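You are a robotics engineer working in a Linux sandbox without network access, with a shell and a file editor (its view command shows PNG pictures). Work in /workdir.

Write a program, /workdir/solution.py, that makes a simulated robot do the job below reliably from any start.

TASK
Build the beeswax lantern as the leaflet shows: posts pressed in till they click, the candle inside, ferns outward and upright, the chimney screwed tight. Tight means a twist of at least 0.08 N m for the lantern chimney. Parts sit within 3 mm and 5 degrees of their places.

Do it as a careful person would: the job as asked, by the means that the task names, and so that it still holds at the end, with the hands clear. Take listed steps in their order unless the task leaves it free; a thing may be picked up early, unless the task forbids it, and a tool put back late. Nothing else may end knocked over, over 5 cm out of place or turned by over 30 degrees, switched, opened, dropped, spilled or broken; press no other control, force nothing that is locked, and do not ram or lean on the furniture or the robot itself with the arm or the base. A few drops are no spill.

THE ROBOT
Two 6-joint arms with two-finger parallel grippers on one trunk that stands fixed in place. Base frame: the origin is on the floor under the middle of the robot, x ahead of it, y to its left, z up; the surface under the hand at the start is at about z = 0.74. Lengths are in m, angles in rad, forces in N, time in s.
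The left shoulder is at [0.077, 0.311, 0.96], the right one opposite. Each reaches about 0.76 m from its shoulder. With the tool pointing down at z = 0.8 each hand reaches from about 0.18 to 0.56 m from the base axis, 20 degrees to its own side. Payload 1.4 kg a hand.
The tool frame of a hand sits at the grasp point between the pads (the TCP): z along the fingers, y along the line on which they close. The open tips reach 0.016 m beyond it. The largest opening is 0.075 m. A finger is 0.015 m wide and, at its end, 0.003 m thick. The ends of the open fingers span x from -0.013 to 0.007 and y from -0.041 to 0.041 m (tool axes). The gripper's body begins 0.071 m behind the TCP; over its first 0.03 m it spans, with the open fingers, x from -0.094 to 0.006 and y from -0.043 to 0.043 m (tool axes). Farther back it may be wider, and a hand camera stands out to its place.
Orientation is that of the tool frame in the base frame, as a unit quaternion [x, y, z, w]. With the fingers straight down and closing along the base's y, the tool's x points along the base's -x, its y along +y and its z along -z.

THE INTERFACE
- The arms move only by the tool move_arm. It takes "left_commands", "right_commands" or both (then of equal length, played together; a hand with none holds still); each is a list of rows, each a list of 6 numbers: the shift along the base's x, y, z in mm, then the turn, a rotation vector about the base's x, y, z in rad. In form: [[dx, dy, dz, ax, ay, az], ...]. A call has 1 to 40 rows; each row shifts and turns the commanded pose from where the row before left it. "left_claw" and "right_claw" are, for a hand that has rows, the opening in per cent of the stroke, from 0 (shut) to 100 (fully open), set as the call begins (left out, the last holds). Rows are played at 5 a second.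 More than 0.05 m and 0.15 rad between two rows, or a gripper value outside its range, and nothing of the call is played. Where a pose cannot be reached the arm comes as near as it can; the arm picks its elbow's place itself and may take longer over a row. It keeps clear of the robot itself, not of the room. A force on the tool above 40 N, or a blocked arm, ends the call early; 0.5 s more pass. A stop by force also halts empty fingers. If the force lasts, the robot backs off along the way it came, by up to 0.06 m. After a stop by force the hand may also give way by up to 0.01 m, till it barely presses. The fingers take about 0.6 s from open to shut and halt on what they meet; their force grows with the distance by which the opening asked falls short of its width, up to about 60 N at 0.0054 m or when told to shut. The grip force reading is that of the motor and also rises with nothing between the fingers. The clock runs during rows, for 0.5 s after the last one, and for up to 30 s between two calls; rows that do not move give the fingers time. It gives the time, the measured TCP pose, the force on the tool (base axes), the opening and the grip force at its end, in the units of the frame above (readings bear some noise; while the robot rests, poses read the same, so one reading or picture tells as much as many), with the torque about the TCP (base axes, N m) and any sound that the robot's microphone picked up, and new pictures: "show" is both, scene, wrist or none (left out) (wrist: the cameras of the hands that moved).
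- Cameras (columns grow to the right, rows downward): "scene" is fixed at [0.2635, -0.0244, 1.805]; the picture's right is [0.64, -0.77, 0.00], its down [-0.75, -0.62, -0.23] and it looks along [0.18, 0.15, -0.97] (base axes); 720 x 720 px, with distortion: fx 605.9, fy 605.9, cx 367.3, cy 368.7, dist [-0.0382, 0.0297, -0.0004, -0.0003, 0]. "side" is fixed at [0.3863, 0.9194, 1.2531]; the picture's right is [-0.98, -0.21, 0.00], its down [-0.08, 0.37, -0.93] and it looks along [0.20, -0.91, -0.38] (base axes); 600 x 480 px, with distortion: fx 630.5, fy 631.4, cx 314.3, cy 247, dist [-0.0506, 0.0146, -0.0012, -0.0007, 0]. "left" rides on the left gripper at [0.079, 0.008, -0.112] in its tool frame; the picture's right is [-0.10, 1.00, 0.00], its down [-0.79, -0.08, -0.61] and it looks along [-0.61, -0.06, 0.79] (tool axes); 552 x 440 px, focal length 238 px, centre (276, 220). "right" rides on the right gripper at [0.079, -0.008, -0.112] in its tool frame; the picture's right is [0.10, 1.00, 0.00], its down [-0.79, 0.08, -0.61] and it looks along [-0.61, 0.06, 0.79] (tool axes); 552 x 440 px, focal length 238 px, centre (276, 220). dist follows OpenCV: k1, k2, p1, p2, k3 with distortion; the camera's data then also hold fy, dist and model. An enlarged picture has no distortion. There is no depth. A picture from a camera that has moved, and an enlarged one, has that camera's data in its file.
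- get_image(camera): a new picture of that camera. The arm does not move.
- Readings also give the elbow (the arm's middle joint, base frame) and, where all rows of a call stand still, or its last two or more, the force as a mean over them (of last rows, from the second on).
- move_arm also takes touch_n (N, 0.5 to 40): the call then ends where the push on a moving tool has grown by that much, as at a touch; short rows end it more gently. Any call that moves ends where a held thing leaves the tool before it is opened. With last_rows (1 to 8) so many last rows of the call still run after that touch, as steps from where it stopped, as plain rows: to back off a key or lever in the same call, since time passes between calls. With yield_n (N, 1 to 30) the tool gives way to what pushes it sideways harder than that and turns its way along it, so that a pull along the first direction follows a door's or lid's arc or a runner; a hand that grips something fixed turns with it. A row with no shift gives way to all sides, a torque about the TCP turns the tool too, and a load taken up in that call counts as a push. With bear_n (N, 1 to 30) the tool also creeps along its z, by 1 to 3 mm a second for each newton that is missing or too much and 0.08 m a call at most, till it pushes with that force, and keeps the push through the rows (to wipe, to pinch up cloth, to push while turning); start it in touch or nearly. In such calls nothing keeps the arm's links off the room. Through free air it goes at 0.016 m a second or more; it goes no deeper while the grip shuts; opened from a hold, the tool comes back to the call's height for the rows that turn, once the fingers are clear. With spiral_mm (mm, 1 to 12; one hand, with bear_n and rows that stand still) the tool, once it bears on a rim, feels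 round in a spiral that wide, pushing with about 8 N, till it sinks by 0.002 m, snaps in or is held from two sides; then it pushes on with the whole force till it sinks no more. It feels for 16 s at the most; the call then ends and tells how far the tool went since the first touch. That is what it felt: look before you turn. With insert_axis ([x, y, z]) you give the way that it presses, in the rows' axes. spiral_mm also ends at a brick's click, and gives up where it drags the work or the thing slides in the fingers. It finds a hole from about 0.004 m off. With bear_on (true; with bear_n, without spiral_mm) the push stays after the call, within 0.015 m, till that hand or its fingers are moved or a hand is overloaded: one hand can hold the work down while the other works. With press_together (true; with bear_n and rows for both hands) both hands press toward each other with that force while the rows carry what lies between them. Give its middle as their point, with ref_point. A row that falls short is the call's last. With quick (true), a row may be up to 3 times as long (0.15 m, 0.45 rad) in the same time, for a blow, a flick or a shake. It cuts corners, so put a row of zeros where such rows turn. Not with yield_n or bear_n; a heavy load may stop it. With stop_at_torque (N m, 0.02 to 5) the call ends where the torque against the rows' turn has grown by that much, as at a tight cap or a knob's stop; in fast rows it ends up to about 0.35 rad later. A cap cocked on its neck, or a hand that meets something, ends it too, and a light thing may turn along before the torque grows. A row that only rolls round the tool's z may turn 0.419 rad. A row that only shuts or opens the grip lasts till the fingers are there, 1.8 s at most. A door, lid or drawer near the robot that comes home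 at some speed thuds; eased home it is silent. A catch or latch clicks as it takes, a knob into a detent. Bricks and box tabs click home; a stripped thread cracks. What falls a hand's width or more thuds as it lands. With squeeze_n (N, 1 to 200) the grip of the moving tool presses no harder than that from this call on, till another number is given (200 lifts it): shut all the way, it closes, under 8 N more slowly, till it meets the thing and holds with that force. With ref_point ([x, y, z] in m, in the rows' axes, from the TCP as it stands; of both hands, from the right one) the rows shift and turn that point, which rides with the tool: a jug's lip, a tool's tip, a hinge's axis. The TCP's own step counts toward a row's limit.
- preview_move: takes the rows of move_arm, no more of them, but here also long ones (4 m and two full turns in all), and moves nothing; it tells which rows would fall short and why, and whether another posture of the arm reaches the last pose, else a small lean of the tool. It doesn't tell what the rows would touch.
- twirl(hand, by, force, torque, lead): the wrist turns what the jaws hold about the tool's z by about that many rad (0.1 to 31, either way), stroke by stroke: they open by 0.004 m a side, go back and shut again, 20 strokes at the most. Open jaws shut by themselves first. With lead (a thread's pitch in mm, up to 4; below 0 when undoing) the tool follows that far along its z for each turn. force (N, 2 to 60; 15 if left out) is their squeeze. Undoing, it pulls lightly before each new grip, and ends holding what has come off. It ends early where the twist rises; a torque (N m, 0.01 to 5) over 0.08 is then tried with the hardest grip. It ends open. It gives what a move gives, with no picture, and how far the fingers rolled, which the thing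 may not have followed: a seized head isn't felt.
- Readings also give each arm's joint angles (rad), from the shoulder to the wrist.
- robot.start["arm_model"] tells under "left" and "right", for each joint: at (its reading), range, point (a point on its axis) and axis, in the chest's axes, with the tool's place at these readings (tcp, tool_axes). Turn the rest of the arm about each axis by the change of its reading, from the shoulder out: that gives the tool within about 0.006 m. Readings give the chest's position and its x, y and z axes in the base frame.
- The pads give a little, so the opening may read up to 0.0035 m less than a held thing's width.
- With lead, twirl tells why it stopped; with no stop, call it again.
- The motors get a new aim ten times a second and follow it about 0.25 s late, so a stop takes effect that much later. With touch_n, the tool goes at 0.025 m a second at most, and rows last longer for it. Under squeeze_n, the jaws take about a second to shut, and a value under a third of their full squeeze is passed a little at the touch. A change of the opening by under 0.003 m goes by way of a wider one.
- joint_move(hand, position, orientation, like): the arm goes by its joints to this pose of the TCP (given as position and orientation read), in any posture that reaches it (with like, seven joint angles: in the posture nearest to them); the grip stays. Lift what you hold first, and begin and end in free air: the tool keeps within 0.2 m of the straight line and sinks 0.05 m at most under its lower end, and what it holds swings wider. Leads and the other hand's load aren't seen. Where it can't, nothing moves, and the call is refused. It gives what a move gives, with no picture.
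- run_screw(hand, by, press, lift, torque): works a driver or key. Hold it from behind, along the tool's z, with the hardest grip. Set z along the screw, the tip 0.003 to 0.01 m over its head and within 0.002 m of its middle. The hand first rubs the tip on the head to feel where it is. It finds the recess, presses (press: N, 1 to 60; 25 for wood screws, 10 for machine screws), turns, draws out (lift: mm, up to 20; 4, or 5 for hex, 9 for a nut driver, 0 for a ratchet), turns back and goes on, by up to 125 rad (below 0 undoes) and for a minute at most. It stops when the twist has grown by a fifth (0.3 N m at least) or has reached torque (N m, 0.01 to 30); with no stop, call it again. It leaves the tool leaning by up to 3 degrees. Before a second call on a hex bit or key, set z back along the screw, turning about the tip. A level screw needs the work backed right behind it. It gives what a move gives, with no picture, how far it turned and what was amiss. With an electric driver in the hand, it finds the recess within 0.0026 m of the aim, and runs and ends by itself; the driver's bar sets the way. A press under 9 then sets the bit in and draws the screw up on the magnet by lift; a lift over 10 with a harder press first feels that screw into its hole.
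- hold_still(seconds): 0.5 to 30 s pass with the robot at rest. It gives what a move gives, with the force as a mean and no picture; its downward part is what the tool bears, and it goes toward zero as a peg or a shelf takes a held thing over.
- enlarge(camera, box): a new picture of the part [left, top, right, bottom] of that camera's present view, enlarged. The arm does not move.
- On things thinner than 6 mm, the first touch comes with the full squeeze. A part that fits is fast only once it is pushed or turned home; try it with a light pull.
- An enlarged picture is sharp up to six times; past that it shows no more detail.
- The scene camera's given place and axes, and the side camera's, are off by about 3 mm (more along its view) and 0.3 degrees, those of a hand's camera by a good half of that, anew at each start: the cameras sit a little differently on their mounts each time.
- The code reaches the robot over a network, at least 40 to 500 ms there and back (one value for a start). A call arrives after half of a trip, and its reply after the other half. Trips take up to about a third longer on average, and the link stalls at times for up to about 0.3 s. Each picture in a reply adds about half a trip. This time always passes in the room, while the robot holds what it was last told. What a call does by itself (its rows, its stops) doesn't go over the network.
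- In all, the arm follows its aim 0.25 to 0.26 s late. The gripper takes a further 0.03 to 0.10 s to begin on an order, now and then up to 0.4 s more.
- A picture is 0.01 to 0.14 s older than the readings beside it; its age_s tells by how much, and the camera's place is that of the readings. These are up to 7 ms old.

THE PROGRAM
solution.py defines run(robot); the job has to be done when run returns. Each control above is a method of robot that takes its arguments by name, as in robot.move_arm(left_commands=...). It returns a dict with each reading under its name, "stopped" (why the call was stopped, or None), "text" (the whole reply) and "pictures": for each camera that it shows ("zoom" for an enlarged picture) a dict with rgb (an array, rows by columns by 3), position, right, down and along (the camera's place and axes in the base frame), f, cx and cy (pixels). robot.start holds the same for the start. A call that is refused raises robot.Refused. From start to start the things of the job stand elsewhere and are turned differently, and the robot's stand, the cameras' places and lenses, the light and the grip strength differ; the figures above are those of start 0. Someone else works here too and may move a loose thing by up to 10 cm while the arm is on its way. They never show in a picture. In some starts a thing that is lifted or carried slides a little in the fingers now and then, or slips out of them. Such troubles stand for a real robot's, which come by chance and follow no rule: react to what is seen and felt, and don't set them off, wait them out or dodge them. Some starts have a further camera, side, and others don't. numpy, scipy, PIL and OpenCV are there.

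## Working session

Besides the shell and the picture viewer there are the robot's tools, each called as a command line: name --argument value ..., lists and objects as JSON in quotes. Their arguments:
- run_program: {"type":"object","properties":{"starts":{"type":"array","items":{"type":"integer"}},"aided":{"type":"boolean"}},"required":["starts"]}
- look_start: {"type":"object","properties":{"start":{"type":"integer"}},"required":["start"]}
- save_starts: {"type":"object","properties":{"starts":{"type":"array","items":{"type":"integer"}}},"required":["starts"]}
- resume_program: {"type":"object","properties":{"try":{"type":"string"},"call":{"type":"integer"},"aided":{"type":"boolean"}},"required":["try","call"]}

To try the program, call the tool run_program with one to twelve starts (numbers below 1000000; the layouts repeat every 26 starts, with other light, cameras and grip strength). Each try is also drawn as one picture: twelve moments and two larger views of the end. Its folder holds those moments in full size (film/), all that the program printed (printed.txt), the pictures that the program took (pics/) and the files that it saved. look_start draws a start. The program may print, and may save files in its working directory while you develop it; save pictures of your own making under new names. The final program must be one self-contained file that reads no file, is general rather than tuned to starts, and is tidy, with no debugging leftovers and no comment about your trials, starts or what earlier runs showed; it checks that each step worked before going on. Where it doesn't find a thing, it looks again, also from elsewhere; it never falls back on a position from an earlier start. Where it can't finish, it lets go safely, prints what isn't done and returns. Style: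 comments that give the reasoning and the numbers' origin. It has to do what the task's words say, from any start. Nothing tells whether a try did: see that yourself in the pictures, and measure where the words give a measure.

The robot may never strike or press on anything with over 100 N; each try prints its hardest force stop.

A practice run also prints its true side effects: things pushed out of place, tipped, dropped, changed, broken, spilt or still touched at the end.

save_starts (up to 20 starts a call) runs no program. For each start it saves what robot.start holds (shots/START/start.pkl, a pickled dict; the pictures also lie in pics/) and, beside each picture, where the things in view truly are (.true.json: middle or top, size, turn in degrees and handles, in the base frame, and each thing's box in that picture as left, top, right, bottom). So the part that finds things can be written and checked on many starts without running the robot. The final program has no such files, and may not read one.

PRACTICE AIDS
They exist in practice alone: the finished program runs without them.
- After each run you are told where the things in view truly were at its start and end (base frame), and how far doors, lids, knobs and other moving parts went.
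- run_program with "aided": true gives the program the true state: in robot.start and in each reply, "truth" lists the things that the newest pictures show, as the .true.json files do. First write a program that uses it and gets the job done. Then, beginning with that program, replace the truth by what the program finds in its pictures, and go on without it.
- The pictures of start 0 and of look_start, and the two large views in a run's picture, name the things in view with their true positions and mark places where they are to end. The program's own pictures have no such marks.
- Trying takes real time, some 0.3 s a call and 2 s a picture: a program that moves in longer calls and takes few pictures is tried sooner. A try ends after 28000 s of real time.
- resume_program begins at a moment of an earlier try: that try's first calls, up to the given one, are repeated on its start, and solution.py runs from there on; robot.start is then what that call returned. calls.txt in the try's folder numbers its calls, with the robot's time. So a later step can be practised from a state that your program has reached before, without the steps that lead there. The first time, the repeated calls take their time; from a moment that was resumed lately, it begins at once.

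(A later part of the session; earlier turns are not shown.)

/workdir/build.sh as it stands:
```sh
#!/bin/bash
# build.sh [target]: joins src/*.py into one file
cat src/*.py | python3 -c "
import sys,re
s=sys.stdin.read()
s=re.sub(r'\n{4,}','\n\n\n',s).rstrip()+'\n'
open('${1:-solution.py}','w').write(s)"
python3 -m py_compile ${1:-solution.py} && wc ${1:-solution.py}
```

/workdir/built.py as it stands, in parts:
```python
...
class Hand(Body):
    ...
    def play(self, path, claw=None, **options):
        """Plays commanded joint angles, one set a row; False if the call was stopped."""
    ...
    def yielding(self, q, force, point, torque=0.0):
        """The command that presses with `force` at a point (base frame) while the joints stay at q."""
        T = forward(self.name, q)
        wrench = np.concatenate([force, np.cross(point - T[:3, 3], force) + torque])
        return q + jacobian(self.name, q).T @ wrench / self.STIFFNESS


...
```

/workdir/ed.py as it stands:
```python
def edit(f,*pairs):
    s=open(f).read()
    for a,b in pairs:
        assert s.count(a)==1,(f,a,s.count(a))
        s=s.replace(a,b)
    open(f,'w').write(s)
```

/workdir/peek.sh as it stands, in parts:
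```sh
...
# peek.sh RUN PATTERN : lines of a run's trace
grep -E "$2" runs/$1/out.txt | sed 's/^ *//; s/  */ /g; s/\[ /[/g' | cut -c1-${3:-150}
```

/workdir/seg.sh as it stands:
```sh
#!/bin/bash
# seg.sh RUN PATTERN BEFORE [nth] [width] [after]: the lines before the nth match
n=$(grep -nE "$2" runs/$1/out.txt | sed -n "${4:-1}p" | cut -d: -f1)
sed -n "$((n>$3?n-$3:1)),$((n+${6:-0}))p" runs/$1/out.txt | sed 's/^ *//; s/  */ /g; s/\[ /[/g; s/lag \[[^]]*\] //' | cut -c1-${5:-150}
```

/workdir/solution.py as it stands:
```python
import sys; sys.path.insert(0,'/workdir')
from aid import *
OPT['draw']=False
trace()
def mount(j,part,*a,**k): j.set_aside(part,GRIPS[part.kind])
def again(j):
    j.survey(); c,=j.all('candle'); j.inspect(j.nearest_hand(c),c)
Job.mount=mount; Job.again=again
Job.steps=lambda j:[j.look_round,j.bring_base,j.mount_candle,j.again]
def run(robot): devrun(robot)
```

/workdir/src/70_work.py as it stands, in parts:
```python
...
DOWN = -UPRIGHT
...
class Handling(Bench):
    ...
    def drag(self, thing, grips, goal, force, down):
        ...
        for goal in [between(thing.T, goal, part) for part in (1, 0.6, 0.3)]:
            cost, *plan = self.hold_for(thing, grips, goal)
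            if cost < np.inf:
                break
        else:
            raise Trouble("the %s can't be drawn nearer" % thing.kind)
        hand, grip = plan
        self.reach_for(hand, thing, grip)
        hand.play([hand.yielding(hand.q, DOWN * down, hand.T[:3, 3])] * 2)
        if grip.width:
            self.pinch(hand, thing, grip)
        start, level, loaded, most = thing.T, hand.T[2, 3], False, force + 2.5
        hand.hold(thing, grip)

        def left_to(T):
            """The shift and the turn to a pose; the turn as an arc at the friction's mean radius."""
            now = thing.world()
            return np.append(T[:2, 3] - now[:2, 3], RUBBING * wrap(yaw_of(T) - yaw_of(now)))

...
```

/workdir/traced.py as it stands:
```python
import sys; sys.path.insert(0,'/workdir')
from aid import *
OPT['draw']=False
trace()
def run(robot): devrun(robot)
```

```bash
cd /workdir; cp traced.py solution.py; grep -c TROUBLE runs/045_*/out.txt; for s in 13 39; do n=$(grep -n "draw_nearer" runs/045_start$s/out.txt | head -1 | cut -d: -f1); tail -n +$n runs/045_start$s/out.txt | grep -vE "fit |> look|> travel" | sed 's/^ *//; s/  */ /g; s/\[ /[/g; s/lag \[[^]]*\] //' | cut -c1-110 | head -42; echo; done
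```

```text
runs/045_start0/out.txt:0
runs/045_start117/out.txt:0
runs/045_start13/out.txt:0
runs/045_start143/out.txt:0
runs/045_start26/out.txt:0
runs/045_start39/out.txt:5
runs/045_start65/out.txt:0
runs/045_start91/out.txt:0
> draw_nearer(candle,(0.04)) #41
> drag(candle,.,[708 38 740],0.5,-1.5) #41
> reach_for(left,candle,grip(tilt 65)) #41
#42 l claw 0.062 [709.8 36.6 827.5] F [0.9 -0.6 1.2] w 0.0621 0.0 
#46 l [737.9 27.4 804.8] F [-6.2 2.6 0.7] w 0.0621 0.0 
steer True 5 [0.2 -0.2 -0.7 -7.9 4.5 5.5]
#54 l [736.5 27.2 784.9] F [-0.6 0.4 0.5] w 0.0621 0.0 
steer True 1 [-1.1 -0.5 -0.8 -2.8 2.6 0. ]
#56 l [741. 26.4 791.8] F [3.4 -0.3 -1.9] w 0.0621 0.0 
> pinch(left,candle,grip(tilt 65)) #56
#57 l claw 0.000 [742.3 25.5 795.6] F [5.9 -3. -0.2] w 0.0432 6.8 
#58 l [706.4 39.4 796.3] F [4.4 -2.3 -0.4] w 0.0432 6.8 
> let_go(left,grip(tilt 65)) #58
#59 l [706.1 39.5 795. ] F [-0.4 -0.1 -0.5] w 0.0432 6.7 
#60 l claw 0.053 [706.1 39.5 795. ] F [0.2 0.5 0.7] w 0.0532 0.0 
#61 l [705.8 39.6 812. ] F [3.9 -2.4 -1.7] w 0.0532 0.1 
> withdraw(left) #61
#62 l [705.6 39.5 827.4] F [3.3 -1.8 -2.2] w 0.0532 0.0 
> draw_nearer(candle,(0.04)) #64
> drag(candle,.,[675 52 740],0.5,-1.5) #64
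> reach_for(left,candle,grip(tilt 56)) #64
#65 l claw 0.062 [682.7 47.1 821.4] F [-0.2 0. -2. ] w 0.0622 0.0 
#69 l [708.3 38. 801.7] F [-5.8 1.6 0.7] w 0.0622 0.1 
steer True 1 [0.5 0.5 -0. -8.8 16.2 0.2]
#73 l [707.7 39.3 785.4] F [2.7 -1.8 0.2] w 0.0622 0.1 
steer True 2 [0.6 0.8 0.3 -7.8 -3.8 -0. ]
#76 l [711.5 39. 787.3] F [-2.5 0.4 -0.1] w 0.0622 0.1 
> pinch(left,candle,grip(tilt 56)) #76
#77 l claw 0.000 [714.1 37.7 792.1] F [-0.1 -0.4 -0.3] w 0.0433 6.7 
#78 l [680.2 51.1 791.4] F [5.2 -1.8 0.4] w 0.0433 6.1 
> let_go(left,grip(tilt 56)) #78
#79 l [680. 51.2 791. ] F [0.7 -0.4 0.4] w 0.0433 5.9 
#80 l claw 0.053 [680. 51.2 791. ] F [0.2 0.3 -0.3] w 0.0536 0.0 
#81 l [678.2 51.3 806.2] F [0. 0. -1.7] w 0.0536 0.0 
> withdraw(left) #81
#82 l [677.1 51.7 820.9] F [1.2 -0.4 -1.3] w 0.0536 0.1 
> take(left,candle,grip(tilt 50)) #84
> reach_for(left,candle,grip(tilt 50)) #84
#85 l claw 0.062 [654.9 64.3 834.2] F [-0.9 0.1 0. ] w 0.0625 0.1 
#89 l [676.5 53.5 804.5] F [1.1 -0.4 0.1] w 0.0625 0.2 
steer True 4 [-0.5 0.5 -0.4 -3.1 7. 1.7]
#96 l [673.3 54.6 780.6] F [-1.8 0.6 1.4] w 0.0625 0.0 

> draw_nearer(candle,(0.04)) #41
> drag(candle,.,[710 40 740],0.5,-1.5) #41
> reach_for(left,candle,grip(tilt 65)) #41
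#42 l claw 0.062 [712.2 40.7 827.7] F [0.7 0.2 1.2] w 0.062 0.0 
#46 l [739.7 29. 806.3] F [-6. 2.3 1.1] w 0.062 0.0 
steer True 3 [0.2 0.3 0.4 -5.2 -3.7 0.2]
#52 l [740.9 31.1 787.7] F [4.6 -2. -0.3] w 0.062 0.0 
steer True 1 [0.3 0.7 -0.7 0.3 6.3 -1.6]
#54 l [743.1 29.9 794.2] F [-8.7 3.6 1.8] w 0.062 0.1 
> pinch(left,candle,grip(tilt 65)) #54
#55 l claw 0.000 [746.6 28.6 802.4] F [-2.9 1.3 0. ] w 0.0 25.9 
> let_go(left,grip(tilt 65)) #55
#56 l [746.8 28.6 802.5] F [-1.9 1.4 -0.4] w 0.0 25.7 
#57 l claw 0.053 [746.8 28.6 802.5] F [-2.7 2.6 0.1] w 0.0527 0.2 
#58 l [743.7 29.7 812.8] F [3.7 -2.2 -1. ] w 0.0527 0.1 
!! TROUBLE the fingers missed the candle
!! TROUBLE the fingers missed the candle
!! TROUBLE the fingers missed the candle
!! TROUBLE the fingers missed the candle
!! TROUBLE the fingers missed the candle
> withdraw(left) #58
#59 l [742.6 30.8 825.6] F [0.6 -1.3 -0.9] w 0.0527 0.1 
> withdraw(right) #59
> survey() #59
#60 l [252.1 459.1 1020.9] F [1.8 0.3 1.3] w 0.0527 0.0 
MATCH base 0.81 [328 -57 740] -93
MATCH roof 0.91 [662 258 751] -126
MATCH candle 0.81 [747 23 740] -91
MATCH pane holder 0.86 [536 -150 740] -79
MATCH chimney 0.64 [369 206 740] -90
MATCH post holder 0.75 [520 249 740] -85
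MATCH roof rest 0.75 [656 355 740] -90
> mount_candle() #62
> set_aside(candle,.) #62
> draw_nearer(candle,(0.04)) #62
> drag(candle,.,[712 42 740],0.5,-1.5) #62
> reach_for(left,candle,grip(tilt 65)) #62
#63 l claw 0.062 [712.3 39.6 824.3] F [1.2 -0.5 1.3] w 0.0615 0.0 
#67 l [738.9 29.8 805. ] F [-5.8 2.2 1.5] w 0.0615 0.1 
steer True 1 [-1.1 0.1 -0.1 -1.8 -7.7 -1.9]
#71 l [740.2 28.9 788. ] F [-8.3 2.3 2.3] w 0.0615 0.1 
steer True 4 [0.5 -0.4 0.3 3.5 -0.6 1. ]
```

```bash
cd /workdir; cat > /tmp/e.py <<'E'
from ed import edit
edit('src/70_work.py',
("""        hand.play([hand.yielding(hand.q, DOWN * down, hand.T[:3, 3])] * 2)
        if grip.width:
""","""        if down > 0:
            hand.play([hand.yielding(hand.q, DOWN * down, hand.T[:3, 3])] * 2)
        if grip.width:
"""))
E
PYTHONPATH=. python3 /tmp/e.py; cp traced.py solution.py
```

```text
(no output)
```

run_program --starts '[490,476,507,494,495,508,509,510,511,512,514,515]'

```text
start 490: the program ran to its end; ended at 1071 s after 618 calls; force stops 0; side effects: none; picture: runs/046_start490/film.png
truly, at the start (base frame, m): lantern base middle [0.446, -0.015, 0.753], turned 170.0 degrees; votive candle middle [0.488, -0.176, 0.765], turned 2.0 degrees; beeswax pane middle [0.448, -0.375, 0.8], turned -58.0 degrees; beeswax pane middle [0.482, -0.354, 0.8], turned -58.0 degrees; beeswax pane middle [0.516, -0.333, 0.8], turned -58.0 degrees; beeswax pane middle [0.55, -0.311, 0.8], turned -58.0 degrees; lantern roof middle [0.651, 0.351, 0.754], turned 104.0 degrees; lantern post middle [0.435, 0.263, 0.814], turned -71.0 degrees; lantern post middle [0.451, 0.218, 0.814], turned -71.0 degrees; lantern post middle [0.466, 0.172, 0.814], turned -71.0 degrees; lantern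 post middle [0.482, 0.127, 0.814], turned -71.0 degrees; lantern chimney middle [0.643, 0.088, 0.762], turned -6.0 degrees; pane holder middle [0.499, -0.343, 0.753], turned -58.0 degrees; post holder middle [0.458, 0.195, 0.75], turned -71.0 degrees
truly, at the end (base frame, m): lantern base middle [0.327, -0.062, 0.753], turned 178.0 degrees; votive candle middle [0.327, -0.061, 0.785], turned 24.0 degrees; beeswax pane middle [0.379, -0.064, 0.82], turned 88.0 degrees; beeswax pane middle [0.325, -0.114, 0.82], turned -2.0 degrees; beeswax pane middle [0.514, -0.334, 0.8], turned -58.0 degrees; beeswax pane middle [0.548, -0.313, 0.8], turned -58.0 degrees; lantern roof middle [0.651, 0.351, 0.754], turned 104.0 degrees; lantern post middle [0.377, -0.116, 0.82], turned 177.0 degrees; lantern post middle [0.273, -0.111, 0.82], turned 177.0 degrees; lantern post middle [0.381, -0.012, 0.82], turned -93.0 degrees; lantern post middle [0.278, -0.007, 0.82], turned 177.0 degrees; lantern chimney middle [0.643, 0.088, 0.762], turned -6.0 degrees; pane holder middle [0.498, -0.344, 0.753], turned -58.0 degrees; post holder middle [0.457, 0.195, 0.75], turned -71.0 degrees
GAVE UP mount_pane the fingers missed the pane holder

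start 476: the program ran to its end; ended at 1331 s after 841 calls; force stops 0; side effects: none; picture: runs/046_start476/film.png
truly, at the start (base frame, m): lantern base middle [0.467, -0.053, 0.753], turned -2.0 degrees; votive candle middle [0.641, -0.199, 0.765], turned 143.0 degrees; beeswax pane middle [0.337, -0.333, 0.8], turned -72.0 degrees; beeswax pane middle [0.375, -0.32, 0.8], turned -72.0 degrees; beeswax pane middle [0.413, -0.307, 0.8], turned -72.0 degrees; beeswax pane middle [0.45, -0.295, 0.8], turned -72.0 degrees; lantern roof middle [0.722, 0.289, 0.756], turned -148.0 degrees; lantern post middle [0.498, 0.284, 0.814], turned -120.0 degrees; lantern post middle [0.475, 0.243, 0.814], turned -120.0 degrees; lantern post middle [0.451, 0.201, 0.814], turned -120.0 degrees; lantern post middle [0.427, 0.159, 0.814], turned -120.0 degrees; lantern chimney middle [0.487, 0.444, 0.762], turned -97.0 degrees; pane holder middle [0.394, -0.314, 0.753], turned -72.0 degrees; post holder middle [0.463, 0.222, 0.75], turned -120.0 degrees
truly, at the end (base frame, m): lantern base middle [0.32, -0.047, 0.753], turned -2.0 degrees; votive candle middle [0.32, -0.047, 0.785], turned 177.0 degrees; beeswax pane middle [0.372, -0.049, 0.82], turned 88.0 degrees; beeswax pane middle [0.321, 0.005, 0.82], turned 178.0 degrees; lantern roof middle [0.32, -0.047, 0.883], turned 88.0 degrees; lantern post middle [0.37, -0.101, 0.82], turned 177.0 degrees; lantern post middle [0.266, -0.098, 0.82], turned 178.0 degrees; lantern post middle [0.373, 0.003, 0.82], turned -92.0 degrees; lantern post middle [0.269, 0.006, 0.82], turned 178.0 degrees; lantern chimney middle [0.32, -0.047, 0.904], turned 180.0 degrees; pane holder middle [0.393,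 -0.314, 0.753], turned -72.0 degrees; post holder middle [0.46, 0.223, 0.75], turned -119.0 degrees
ALL DONE 838

start 507: the program ran to its end; ended at 1353 s after 869 calls; force stops 0; side effects: none; picture: runs/046_start507/film.png
truly, at the start (base frame, m): lantern base middle [0.438, 0.041, 0.753], turned 79.0 degrees; votive candle middle [0.746, 0.026, 0.765], turned -29.0 degrees; beeswax pane middle [0.477, -0.161, 0.8], turned -79.0 degrees; beeswax pane middle [0.516, -0.154, 0.8], turned -79.0 degrees; beeswax pane middle [0.555, -0.146, 0.8], turned -79.0 degrees; beeswax pane middle [0.595, -0.138, 0.8], turned -79.0 degrees; lantern roof middle [0.662, 0.259, 0.754], turned 145.0 degrees; lantern post middle [0.511, 0.32, 0.814], turned -84.0 degrees; lantern post middle [0.516, 0.272, 0.814], turned -84.0 degrees; lantern post middle [0.521, 0.225, 0.814], turned -84.0 degrees; lantern post middle [0.526, 0.177, 0.814], turned -84.0 degrees; lantern chimney middle [0.368, 0.205, 0.762], turned -177.0 degrees; post holder middle [0.518, 0.249, 0.75], turned -84.0 degrees; pane holder middle [0.536, -0.15, 0.753], turned -79.0 degrees
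truly, at the end (base frame, m): lantern base middle [0.33, -0.057, 0.753], turned 86.0 degrees; votive candle middle [0.33, -0.057, 0.785], turned -57.0 degrees; beeswax pane middle [0.326, -0.109, 0.82], turned -4.0 degrees; beeswax pane middle [0.278, -0.054, 0.82], turned -94.0 degrees; beeswax pane middle [0.383, -0.062, 0.82], turned 86.0 degrees; beeswax pane middle [0.334, -0.006, 0.82], turned 176.0 degrees; lantern roof middle [0.33, -0.057, 0.883], turned 85.0 degrees; lantern post middle [0.378, -0.113, 0.82], turned 175.0 degrees; lantern post middle [0.275, -0.105, 0.82], turned 176.0 degrees; lantern post middle [0.386, -0.009, 0.82], turned -94.0 degrees; lantern post middle [0.282, -0.002, 0.82], turned 176.0 degrees; lantern chimney middle [0.33, -0.057, 0.904], turned 137.0 degrees; post holder middle [0.517, 0.249, 0.75], turned -84.0 degrees
ALL DONE 866

start 494: the program ran to its end; ended at 1440 s after 817 calls; force stops 0; side effects: none; picture: runs/046_start494/film.png
truly, at the start (base frame, m): lantern base middle [0.443, -0.037, 0.753], turned 44.0 degrees; votive candle middle [0.748, -0.224, 0.765], turned -90.0 degrees; beeswax pane middle [0.412, -0.276, 0.8], turned -88.0 degrees; beeswax pane middle [0.452, -0.274, 0.8], turned -88.0 degrees; beeswax pane middle [0.492, -0.273, 0.8], turned -88.0 degrees; beeswax pane middle [0.532, -0.272, 0.8], turned -88.0 degrees; lantern roof middle [0.587, 0.19, 0.746], turned 162.0 degrees; lantern post middle [0.457, 0.25, 0.814], turned -90.0 degrees; lantern post middle [0.457, 0.202, 0.814], turned -90.0 degrees; lantern post middle [0.457, 0.154, 0.814], turned -90.0 degrees; lantern post middle [0.456, 0.106, 0.814], turned -90.0 degrees; lantern chimney middle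 [0.589, -0.1, 0.762], turned -167.0 degrees; pane holder middle [0.472, -0.274, 0.753], turned -88.0 degrees; post holder middle [0.457, 0.178, 0.75], turned -90.0 degrees; roof rest middle [0.603, 0.355, 0.746], turned -90.0 degrees
truly, at the end (base frame, m): lantern base middle [0.31, -0.045, 0.753], turned 1.0 degrees; votive candle middle [0.31, -0.045, 0.785], turned -53.0 degrees; beeswax pane middle [0.309, 0.006, 0.82], turned -179.0 degrees; beeswax pane middle [0.311, -0.098, 0.82], turned 1.0 degrees; beeswax pane middle [0.362, -0.045, 0.82], turned 91.0 degrees; beeswax pane middle [0.258, -0.046, 0.82], turned -89.0 degrees; lantern roof middle [0.31, -0.045, 0.883], turned 90.0 degrees; lantern post middle [0.363, -0.097, 0.82], turned -179.0 degrees; lantern post middle [0.259, -0.098, 0.82], turned -180.0 degrees; lantern post middle [0.361, 0.007, 0.82], turned -89.0 degrees; lantern post middle [0.257, 0.006, 0.82], turned -180.0 degrees; lantern chimney middle [0.31, -0.045, 0.904], turned -157.0 degrees; pane holder middle [0.472, -0.274, 0.753], turned -88.0 degrees; post holder middle [0.455, 0.179, 0.75], turned -90.0 degrees
ALL DONE 814

start 495: the program ran to its end; ended at 1273 s after 751 calls; force stops 0; side effects: none; picture: runs/046_start495/film.png
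truly, at the start (base frame, m): lantern base middle [0.563, 0.1, 0.753], turned 158.0 degrees; votive candle middle [0.594, -0.047, 0.765], turned -65.0 degrees; beeswax pane middle [0.4, -0.25, 0.8], turned -74.0 degrees; beeswax pane middle [0.438, -0.239, 0.8], turned -74.0 degrees; beeswax pane middle [0.476, -0.228, 0.8], turned -74.0 degrees; beeswax pane middle [0.515, -0.216, 0.8], turned -74.0 degrees; lantern roof middle [0.734, 0.375, 0.746], turned 162.0 degrees; lantern post middle [0.409, 0.43, 0.814], turned -78.0 degrees; lantern post middle [0.419, 0.383, 0.814], turned -78.0 degrees; lantern post middle [0.429, 0.336, 0.814], turned -78.0 degrees; lantern post middle [0.439, 0.289, 0.814], turned -78.0 degrees; lantern chimney middle [0.361, 0.114, 0.762], turned -94.0 degrees; pane holder middle [0.457, -0.233, 0.753], turned -74.0 degrees; post holder middle [0.424, 0.36, 0.75], turned -78.0 degrees
truly, at the end (base frame, m): lantern base middle [0.312, -0.038, 0.753], turned -178.0 degrees; votive candle middle [0.311, -0.038, 0.785], turned -38.0 degrees; beeswax pane middle [0.364, -0.037, 0.82], turned 92.0 degrees; beeswax pane middle [0.259, -0.04, 0.82], turned -88.0 degrees; beeswax pane middle [0.31, 0.014, 0.82], turned -178.0 degrees; beeswax pane middle [0.313, -0.09, 0.82], turned 2.0 degrees; lantern roof middle [0.312, -0.038, 0.883], turned 91.0 degrees; lantern post middle [0.365, -0.088, 0.82], turned -179.0 degrees; lantern post middle [0.261, -0.092, 0.82], turned -179.0 degrees; lantern post middle [0.362, 0.015, 0.82], turned -179.0 degrees; lantern post middle [0.258, 0.012, 0.82], turned -179.0 degrees; lantern chimney middle [0.312, -0.038, 0.904], turned -83.0 degrees; post holder middle [0.422, 0.36, 0.75], turned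 -78.0 degrees; pane holder middle [0.456, -0.234, 0.753], turned -74.0 degrees; roof rest middle [0.601, 0.406, 0.746], turned -91.0 degrees
ALL DONE 748

start 508: the program ran to its end; ended at 1246 s after 759 calls; force stops 0; side effects: none; picture: runs/046_start508/film.png
truly, at the start (base frame, m): lantern base middle [0.559, -0.164, 0.753], turned 161.0 degrees; votive candle middle [0.475, -0.006, 0.765], turned -8.0 degrees; beeswax pane middle [0.389, -0.362, 0.8], turned -78.0 degrees; beeswax pane middle [0.428, -0.353, 0.8], turned -78.0 degrees; beeswax pane middle [0.467, -0.345, 0.8], turned -78.0 degrees; beeswax pane middle [0.506, -0.336, 0.8], turned -78.0 degrees; lantern roof middle [0.693, 0.33, 0.756], turned 108.0 degrees; lantern post middle [0.409, 0.323, 0.814], turned -91.0 degrees; lantern post middle [0.408, 0.275, 0.814], turned -91.0 degrees; lantern post middle [0.407, 0.227, 0.814], turned -91.0 degrees; lantern post middle [0.406, 0.179, 0.814], turned -91.0 degrees; lantern chimney middle [0.533, 0.147, 0.762], turned 152.0 degrees; pane holder middle [0.448, -0.349, 0.753], turned -78.0 degrees; post holder middle [0.408, 0.251, 0.75], turned -91.0 degrees; roof rest middle [0.631, 0.322, 0.746], turned -125.0 degrees
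truly, at the end (base frame, m): lantern base middle [0.304, -0.05, 0.753], turned -178.0 degrees; votive candle middle [0.304, -0.051, 0.785], turned 19.0 degrees; beeswax pane middle [0.305, -0.102, 0.82], turned 2.0 degrees; beeswax pane middle [0.252, -0.053, 0.82], turned -88.0 degrees; beeswax pane middle [0.302, 0.001, 0.82], turned -178.0 degrees; lantern roof middle [0.304, -0.05, 0.883], turned 2.0 degrees; lantern post middle [0.358, -0.101, 0.82], turned -178.0 degrees; lantern post middle [0.254, -0.104, 0.82], turned -178.0 degrees; lantern post middle [0.354, 0.003, 0.82], turned -179.0 degrees; lantern post middle [0.25, 0.0, 0.82], turned -179.0 degrees; lantern chimney middle [0.304, -0.05, 0.904], turned 112.0 degrees; pane holder middle [0.447, -0.349, 0.753], turned -78.0 degrees; post holder middle [0.406, 0.252, 0.75], turned -92.0 degrees
ALL DONE 756

start 509: the program ran to its end; ended at 1197 s after 739 calls; force stops 0; side effects: none; picture: runs/046_start509/film.png
truly, at the start (base frame, m): lantern base middle [0.475, 0.046, 0.753], turned -95.0 degrees; votive candle middle [0.635, -0.167, 0.765], turned 87.0 degrees; beeswax pane middle [0.385, -0.269, 0.8], turned -96.0 degrees; beeswax pane middle [0.425, -0.273, 0.8], turned -96.0 degrees; beeswax pane middle [0.465, -0.277, 0.8], turned -96.0 degrees; beeswax pane middle [0.505, -0.281, 0.8], turned -96.0 degrees; lantern roof middle [0.56, 0.427, 0.757], turned -48.0 degrees; lantern post middle [0.342, 0.398, 0.814], turned -68.0 degrees; lantern post middle [0.361, 0.353, 0.814], turned -68.0 degrees; lantern post middle [0.379, 0.309, 0.814], turned -68.0 degrees; lantern post middle [0.397, 0.264, 0.814], turned -68.0 degrees; lantern chimney middle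 [0.306, 0.102, 0.762], turned 15.0 degrees; post holder middle [0.37, 0.331, 0.75], turned -68.0 degrees; pane holder middle [0.445, -0.275, 0.753], turned -96.0 degrees; roof rest middle [0.562, 0.371, 0.746], turned -82.0 degrees
truly, at the end (base frame, m): lantern base middle [0.314, -0.049, 0.753], turned -91.0 degrees; votive candle middle [0.313, -0.049, 0.785], turned 120.0 degrees; beeswax pane middle [0.315, 0.003, 0.82], turned 179.0 degrees; beeswax pane middle [0.262, -0.049, 0.82], turned -91.0 degrees; beeswax pane middle [0.313, -0.101, 0.82], turned -1.0 degrees; beeswax pane middle [0.366, -0.05, 0.82], turned 89.0 degrees; lantern roof middle [0.314, -0.049, 0.883], turned 179.0 degrees; lantern post middle [0.365, -0.102, 0.82], turned 179.0 degrees; lantern post middle [0.261, -0.1, 0.82], turned 178.0 degrees; lantern post middle [0.367, 0.002, 0.82], turned 178.0 degrees; lantern post middle [0.263, 0.004, 0.82], turned 179.0 degrees; lantern chimney middle [0.314, -0.049, 0.904], turned 44.0 degrees; post holder middle [0.368, 0.331, 0.75], turned -67.0 degrees; pane holder middle [0.444, -0.275, 0.753], turned -96.0 degrees; roof rest middle [0.562, 0.372, 0.746], turned -82.0 degrees
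ALL DONE 736

start 510: the program ran to its end; ended at 1388 s after 897 calls; force stops 0; side effects: none; picture: runs/046_start510/film.png
truly, at the start (base frame, m): lantern base middle [0.489, -0.068, 0.753], turned 147.0 degrees; votive candle middle [0.337, -0.199, 0.765], turned -50.0 degrees; beeswax pane middle [0.465, -0.384, 0.8], turned -101.0 degrees; beeswax pane middle [0.505, -0.392, 0.8], turned -101.0 degrees; beeswax pane middle [0.544, -0.4, 0.8], turned -101.0 degrees; beeswax pane middle [0.583, -0.408, 0.8], turned -101.0 degrees; lantern roof middle [0.683, 0.213, 0.755], turned -94.0 degrees; lantern post middle [0.492, 0.247, 0.814], turned -88.0 degrees; lantern post middle [0.493, 0.199, 0.814], turned -88.0 degrees; lantern post middle [0.495, 0.151, 0.814], turned -88.0 degrees; lantern post middle [0.497, 0.103, 0.814], turned -88.0 degrees; lantern chimney middle [0.652, 0.085, 0.762], turned 23.0 degrees; pane holder middle [0.524, -0.396, 0.753], turned -101.0 degrees; post holder middle [0.494, 0.175, 0.75], turned -88.0 degrees
truly, at the end (base frame, m): lantern base middle [0.327, -0.043, 0.753], turned 175.0 degrees; votive candle middle [0.327, -0.043, 0.785], turned -30.0 degrees; beeswax pane middle [0.379, -0.048, 0.82], turned 85.0 degrees; beeswax pane middle [0.322, -0.095, 0.82], turned -5.0 degrees; beeswax pane middle [0.275, -0.039, 0.82], turned -95.0 degrees; beeswax pane middle [0.331, 0.008, 0.82], turned 175.0 degrees; lantern roof middle [0.327, -0.043, 0.883], turned -95.0 degrees; lantern post middle [0.375, -0.099, 0.82], turned 175.0 degrees; lantern post middle [0.271, -0.091, 0.82], turned 175.0 degrees; lantern post middle [0.383, 0.004, 0.82], turned -95.0 degrees; lantern post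 middle [0.28, 0.013, 0.82], turned 175.0 degrees; lantern chimney middle [0.327, -0.043, 0.904], turned -22.0 degrees; pane holder middle [0.526, -0.397, 0.753], turned -101.0 degrees
ALL DONE 894

start 511: the program ran to its end; ended at 1438 s after 769 calls; force stops 0; side effects: none; picture: runs/046_start511/film.png
truly, at the start (base frame, m): lantern base middle [0.455, -0.011, 0.753], turned 79.0 degrees; votive candle middle [0.629, -0.04, 0.765], turned 173.0 degrees; beeswax pane middle [0.352, -0.299, 0.8], turned -81.0 degrees; beeswax pane middle [0.392, -0.293, 0.8], turned -81.0 degrees; beeswax pane middle [0.431, -0.287, 0.8], turned -81.0 degrees; beeswax pane middle [0.471, -0.28, 0.8], turned -81.0 degrees; lantern roof middle [0.592, 0.272, 0.754], turned -11.0 degrees; lantern post middle [0.344, 0.296, 0.814], turned -73.0 degrees; lantern post middle [0.358, 0.25, 0.814], turned -73.0 degrees; lantern post middle [0.373, 0.204, 0.814], turned -73.0 degrees; lantern post middle [0.387, 0.159, 0.814], turned -73.0 degrees; lantern chimney middle [0.463, 0.188, 0.762], turned 7.0 degrees; post holder middle [0.365, 0.227, 0.75], turned -73.0 degrees; pane holder middle [0.411, -0.29, 0.753], turned -81.0 degrees; roof rest middle [0.566, 0.355, 0.746], turned -103.0 degrees
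truly, at the end (base frame, m): lantern base middle [0.315, -0.038, 0.753], turned 89.0 degrees; votive candle middle [0.315, -0.039, 0.785], turned -163.0 degrees; beeswax pane middle [0.367, -0.04, 0.82], turned 89.0 degrees; beeswax pane middle [0.314, -0.09, 0.82], turned -1.0 degrees; beeswax pane middle [0.263, -0.038, 0.82], turned -91.0 degrees; beeswax pane middle [0.316, 0.014, 0.82], turned 179.0 degrees; lantern roof middle [0.315, -0.038, 0.883], turned -91.0 degrees; lantern post middle [0.366, -0.091, 0.82], turned 179.0 degrees; lantern post middle [0.262, -0.089, 0.82], turned 179.0 degrees; lantern post middle [0.368, 0.013, 0.82], turned -91.0 degrees; lantern post middle [0.264, 0.015, 0.82], turned 179.0 degrees; lantern chimney middle [0.315, -0.038, 0.904], turned -35.0 degrees; pane holder middle [0.411, -0.29, 0.753], turned -81.0 degrees; post holder middle [0.363, 0.229, 0.75], turned -73.0 degrees; roof rest middle [0.566, 0.355, 0.746], turned -103.0 degrees
ALL DONE 766

start 512: the program ran to its end; ended at 1540 s after 857 calls; force stops 0; side effects: none; picture: runs/046_start512/film.png
truly, at the start (base frame, m): lantern base middle [0.382, -0.055, 0.753], turned 81.0 degrees; votive candle middle [0.534, 0.043, 0.765], turned 163.0 degrees; beeswax pane middle [0.399, -0.234, 0.8], turned -74.0 degrees; beeswax pane middle [0.437, -0.223, 0.8], turned -74.0 degrees; beeswax pane middle [0.476, -0.212, 0.8], turned -74.0 degrees; beeswax pane middle [0.514, -0.201, 0.8], turned -74.0 degrees; lantern roof middle [0.326, 0.121, 0.746], turned 90.0 degrees; lantern post middle [0.487, 0.296, 0.814], turned -82.0 degrees; lantern post middle [0.494, 0.249, 0.814], turned -82.0 degrees; lantern post middle [0.501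, 0.201, 0.814], turned -82.0 degrees; lantern post middle [0.508, 0.154, 0.814], turned -82.0 degrees; lantern chimney middle [0.703, 0.173, 0.762], turned -91.0 degrees; pane holder middle [0.456, -0.218, 0.753], turned -74.0 degrees; post holder middle [0.498, 0.225, 0.75], turned -82.0 degrees; roof rest middle [0.603, 0.305, 0.746], turned -90.0 degrees
truly, at the end (base frame, m): lantern base middle [0.298, -0.078, 0.753], turned 79.0 degrees; votive candle middle [0.298, -0.078, 0.785], turned 137.0 degrees; beeswax pane middle [0.288, -0.129, 0.82], turned -11.0 degrees; beeswax pane middle [0.248, -0.068, 0.82], turned -101.0 degrees; beeswax pane middle [0.307, -0.027, 0.82], turned 169.0 degrees; beeswax pane middle [0.349, -0.088, 0.82], turned 80.0 degrees; lantern roof middle [0.298, -0.078, 0.883], turned 79.0 degrees; lantern post middle [0.34, -0.138, 0.82], turned 169.0 degrees; lantern post middle [0.238, -0.119, 0.82], turned 169.0 degrees; lantern post middle [0.359, -0.036, 0.82], turned -101.0 degrees; lantern post middle [0.257, -0.017, 0.82], turned 169.0 degrees; lantern chimney middle [0.298, -0.078, 0.904], turned -152.0 degrees; pane holder middle [0.456, -0.218, 0.753], turned -74.0 degrees; post holder middle [0.495, 0.226, 0.75], turned -81.0 degrees
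ALL DONE 854

start 514: the program ran to its end; ended at 552 s after 302 calls; force stops 0; side effects: ln post1 on the floor; picture: runs/046_start514/film.png
truly, at the start (base frame, m): lantern base middle [0.605, 0.09, 0.753], turned -75.0 degrees; votive candle middle [0.478, -0.046, 0.765], turned 82.0 degrees; beeswax pane middle [0.436, -0.229, 0.8], turned -71.0 degrees; beeswax pane middle [0.474, -0.216, 0.8], turned -71.0 degrees; beeswax pane middle [0.512, -0.204, 0.8], turned -71.0 degrees; beeswax pane middle [0.549, -0.191, 0.8], turned -71.0 degrees; lantern roof middle [0.673, 0.324, 0.754], turned 0.0 degrees; lantern post middle [0.475, 0.381, 0.814], turned -81.0 degrees; lantern post middle [0.482, 0.334, 0.814], turned -81.0 degrees; lantern post middle [0.49, 0.287, 0.814], turned -81.0 degrees; lantern post middle [0.498, 0.239, 0.814], turned -81.0 degrees; lantern chimney middle [0.754, 0.063, 0.762], turned 41.0 degrees; post holder middle [0.486, 0.31, 0.75], turned -81.0 degrees; pane holder middle [0.493, -0.21, 0.753], turned -71.0 degrees
truly, at the end (base frame, m): lantern base middle [0.381, -0.072, 0.753], turned -97.0 degrees; votive candle middle [0.509, -0.343, 0.765], turned 45.0 degrees; beeswax pane middle [0.436, -0.229, 0.8], turned -71.0 degrees; beeswax pane middle [0.474, -0.216, 0.8], turned -71.0 degrees; beeswax pane middle [0.512, -0.204, 0.8], turned -71.0 degrees; beeswax pane middle [0.549, -0.191, 0.8], turned -71.0 degrees; lantern roof middle [0.673, 0.324, 0.754], turned 0.0 degrees; lantern post middle [0.426, -0.129, 0.82], turned -98.0 degrees; lantern post middle [0.587, 0.671, 0.009], turned 2.0 degrees; lantern post middle [0.489, 0.286, 0.814], turned -80.0 degrees; lantern post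 middle [0.498, 0.239, 0.814], turned -80.0 degrees; lantern chimney middle [0.754, 0.063, 0.762], turned 41.0 degrees; post holder middle [0.485, 0.31, 0.75], turned -80.0 degrees; pane holder middle [0.493, -0.21, 0.753], turned -71.0 degrees
GAVE UP mount_post the post has moved in the fingers

start 515: the program ran to its end; ended at 1281 s after 789 calls; force stops 0; side effects: none; picture: runs/046_start515/film.png
truly, at the start (base frame, m): lantern base middle [0.576, 0.09, 0.753], turned 178.0 degrees; votive candle middle [0.467, -0.078, 0.765], turned 45.0 degrees; beeswax pane middle [0.43, -0.268, 0.8], turned -90.0 degrees; beeswax pane middle [0.47, -0.268, 0.8], turned -90.0 degrees; beeswax pane middle [0.51, -0.268, 0.8], turned -90.0 degrees; beeswax pane middle [0.55, -0.268, 0.8], turned -90.0 degrees; lantern roof middle [0.587, 0.416, 0.758], turned 45.0 degrees; lantern post middle [0.342, 0.258, 0.814], turned -53.0 degrees; lantern post middle [0.371, 0.22, 0.814], turned -53.0 degrees; lantern post middle [0.4, 0.181, 0.814], turned -53.0 degrees; lantern post middle [0.428, 0.143, 0.814], turned -53.0 degrees; lantern chimney middle [0.415, 0.392, 0.762], turned 146.0 degrees; post holder middle [0.385, 0.201, 0.75], turned -53.0 degrees; pane holder middle [0.49, -0.268, 0.753], turned -90.0 degrees; roof rest middle [0.549, 0.393, 0.746], turned -125.0 degrees
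truly, at the end (base frame, m): lantern base middle [0.324, -0.044, 0.753], turned 177.0 degrees; votive candle middle [0.323, -0.045, 0.785], turned 65.0 degrees; beeswax pane middle [0.32, -0.097, 0.82], turned -3.0 degrees; beeswax pane middle [0.375, -0.047, 0.82], turned 87.0 degrees; beeswax pane middle [0.326, 0.007, 0.82], turned 177.0 degrees; beeswax pane middle [0.271, -0.042, 0.82], turned -93.0 degrees; lantern roof middle [0.324, -0.044, 0.883], turned -4.0 degrees; lantern post middle [0.373, -0.099, 0.82], turned -94.0 degrees; lantern post middle [0.269, -0.093, 0.82], turned -95.0 degrees; lantern post middle [0.378, 0.005, 0.82], turned -3.0 degrees; lantern post middle [0.275, 0.01, 0.82], turned -94.0 degrees; lantern chimney middle [0.324, -0.044, 0.904], turned 73.0 degrees; pane holder middle [0.49, -0.268, 0.753], turned -89.0 degrees; post holder middle [0.383, 0.201, 0.75], turned -53.0 degrees; roof rest middle [0.549, 0.394, 0.746], turned -125.0 degrees
ALL DONE 786
```

```bash
cd /workdir; ./build.sh; ./seg.sh 046_start490 "TROUBLE the fingers missed" 24 1 170; grep -A1 -E "> pinch\(right,pane holder" runs/046_start490/out.txt | grep claw | sed 's/^ *//; s/  */ /g' | cut -c1-150;  grep -B2 -E "> pinch\(right,pane holder" runs/046_start490/out.txt | grep steer | sed 's/^ *//; s/  */ /g'
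```

```text
  2412  14743 119966 solution.py
> look(right,pane) #20
fit 3 locate pane holder 0.86/62 pane 0.81/585 | hand [-0.7, 1.9, 2.2, -9.8, -3.6, 11.6] pane holder [-0.2, -0.7, 0.0, -0.3, -0.3, -8.0] pane [-0.0, 0.0, -0.1, 6.0, 0.2, 
FERNS [0, 0, 0, 0]
#27 l [250.5 461.1 1021.2] F [-0.1 0. -0.1] w 0.0752 0.1 
CHECKPOINT 2 27 15:47:26
> attempt(.) #27
> bring_base() #27
> drag(base,.,[318 -60 740]) #27
> reach_for(right,base,grip(tilt -0)) #27
> travel(right,[396 1 833]) #27
#28 r claw 0.061 [394.8 2.3 835.5] F [-2.2 -1.4 -0.2] w 0.0612 0.1 
> look(right,base) #29
fit 4 locate base 0.82/402 | hand [0.3, 1.3, 0.7, 2.3, -2.8, -1.1] base [-0.8, 0.8, 0.0, -1.2, -1.2, -6.0]
#32 r [396.5 1.7 791.8] F [1.9 1.8 -0.2] w 0.0612 0.1 
> look(right,base) #32
fit 5 locate base 0.86/386 | hand [0.2, -0.3, -0.1, -0.1, -0.9, 0.3] base [-0.2, -0.2, -0.0, 0.1, -0.9, 0.9]
#35 r [396.6 1.5 777.4] F [-1.6 -1.1 -0.2] w 0.0612 0.2 
#36 r [396.6 1.7 777.1] F [-0.4 -0.1 0.8] w 0.0612 0.0 
> pinch(right,base,grip(tilt -0)) #36
#37 r claw 0.000 [397.3 1.8 777.3] F [-0.8 -0.2 1.9] w 0.0 36.5 
> let_go(right,grip(tilt -0)) #37
#38 r [397.4 1.7 777.4] F [0.1 -0.6 0.2] w 0.0 37.1 
#39 r claw 0.056 [397.2 1.5 777.4] F [0.1 -1.7 -0.1] w 0.0553 0.0 
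#40 r [396.4 0.8 794.3] F [0.1 -0.7 -1.3] w 0.0553 0.1 
!! TROUBLE the fingers missed the base
#497 r claw 0.000 [ 431.8 -373.7 779.3] lag [-2 -6 -3 6 -8 -1] F [1.5 0.4 0.8] w 0.0 42.1 
#518 r claw 0.000 [ 432.2 -373.1 778.7] lag [-3 -5 -3 6 -6 -2] F [1. 0.1 0.3] w 0.0 41.7 
#539 r claw 0.000 [ 431.2 -372.9 779. ] lag [ 0 -4 -5 5 -7 -4] F [-1.9 0.7 0.6] w 0.0001 41.1 
#562 r claw 0.000 [ 430.9 -373.6 779.1] lag [-2 -6 -2 9 -4 0] F [-0.8 0. 1. ] w 0.0002 41.6 
#591 r claw 0.000 [ 427.5 -373.6 779.1] lag [-3 -4 -3 9 -7 -2] F [ 0.3 -0.5 -0.8] w 0.0 40.7 
#612 r claw 0.000 [ 431.3 -372. 778.6] lag [ 0 -5 -1 5 -4 2] F [-0.9 0. 1.2] w 0.0001 41.7 
steer False 4 [-0.2 0.6 -4.3 -1.6 0.9 -6. ]
steer False 4 [-0.4 0.2 -4.2 -0.6 4.2 0.1]
steer False 4 [ 0.6 0.3 -4.6 -12.8 8.5 -1.1]
steer False 4 [-0.6 0.6 -4.5 -0.4 5.6 -3. ]
steer False 4 [ 1.3 -0.9 -5. -1.3 10.2 -3.3]
steer False 4 [ 0.6 0.4 -4.6 -3. 6.1 -4.3]
```

```bash
cd /workdir; grep -nE "^ {0,2}!! TROUBLE|CHECKPOINT|heard" runs/046_start514/out.txt | sed 's/  */ /g' | cut -c1-170; for s in 476 507 494 495 508 509 510 511 512 515; do echo $s $(grep -E "^  !! TROUBLE|^    !! TROUBLE" runs/046_start$s/out.txt | sed 's/ *!! TROUBLE//' | tr '\n' ';'); done
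```

```text
40:CHECKPOINT 1 20 15:46:43
55:CHECKPOINT 2 29 15:47:06
137:CHECKPOINT 3 96 15:49:58
191: #129 l [ 423.7 -127.9 858.1] lag [ 1 -46 -29 -62 27 -2] F [0.2 0. 5.7] w 0.0175 51.9 ['heard: snap']
203:CHECKPOINT 4 137 15:51:53
572: !! TROUBLE the post has moved in the fingers
601: #299 l claw 0.027 [223.2 437.1 913.8] lag [0 0 0 0 0 0] F [0.6 0.2 0. ] w 0.0263 0.0 ['heard: thud, thud, thud']
476 the candle is not where it was;
507
494 the base slipped out of the fingers;
495
508 the fingers missed the base; the fingers missed the base;
509 the roof slipped out of the fingers;
510
511
512 the base is not where it was;
515 the roof has moved in the fingers;
```

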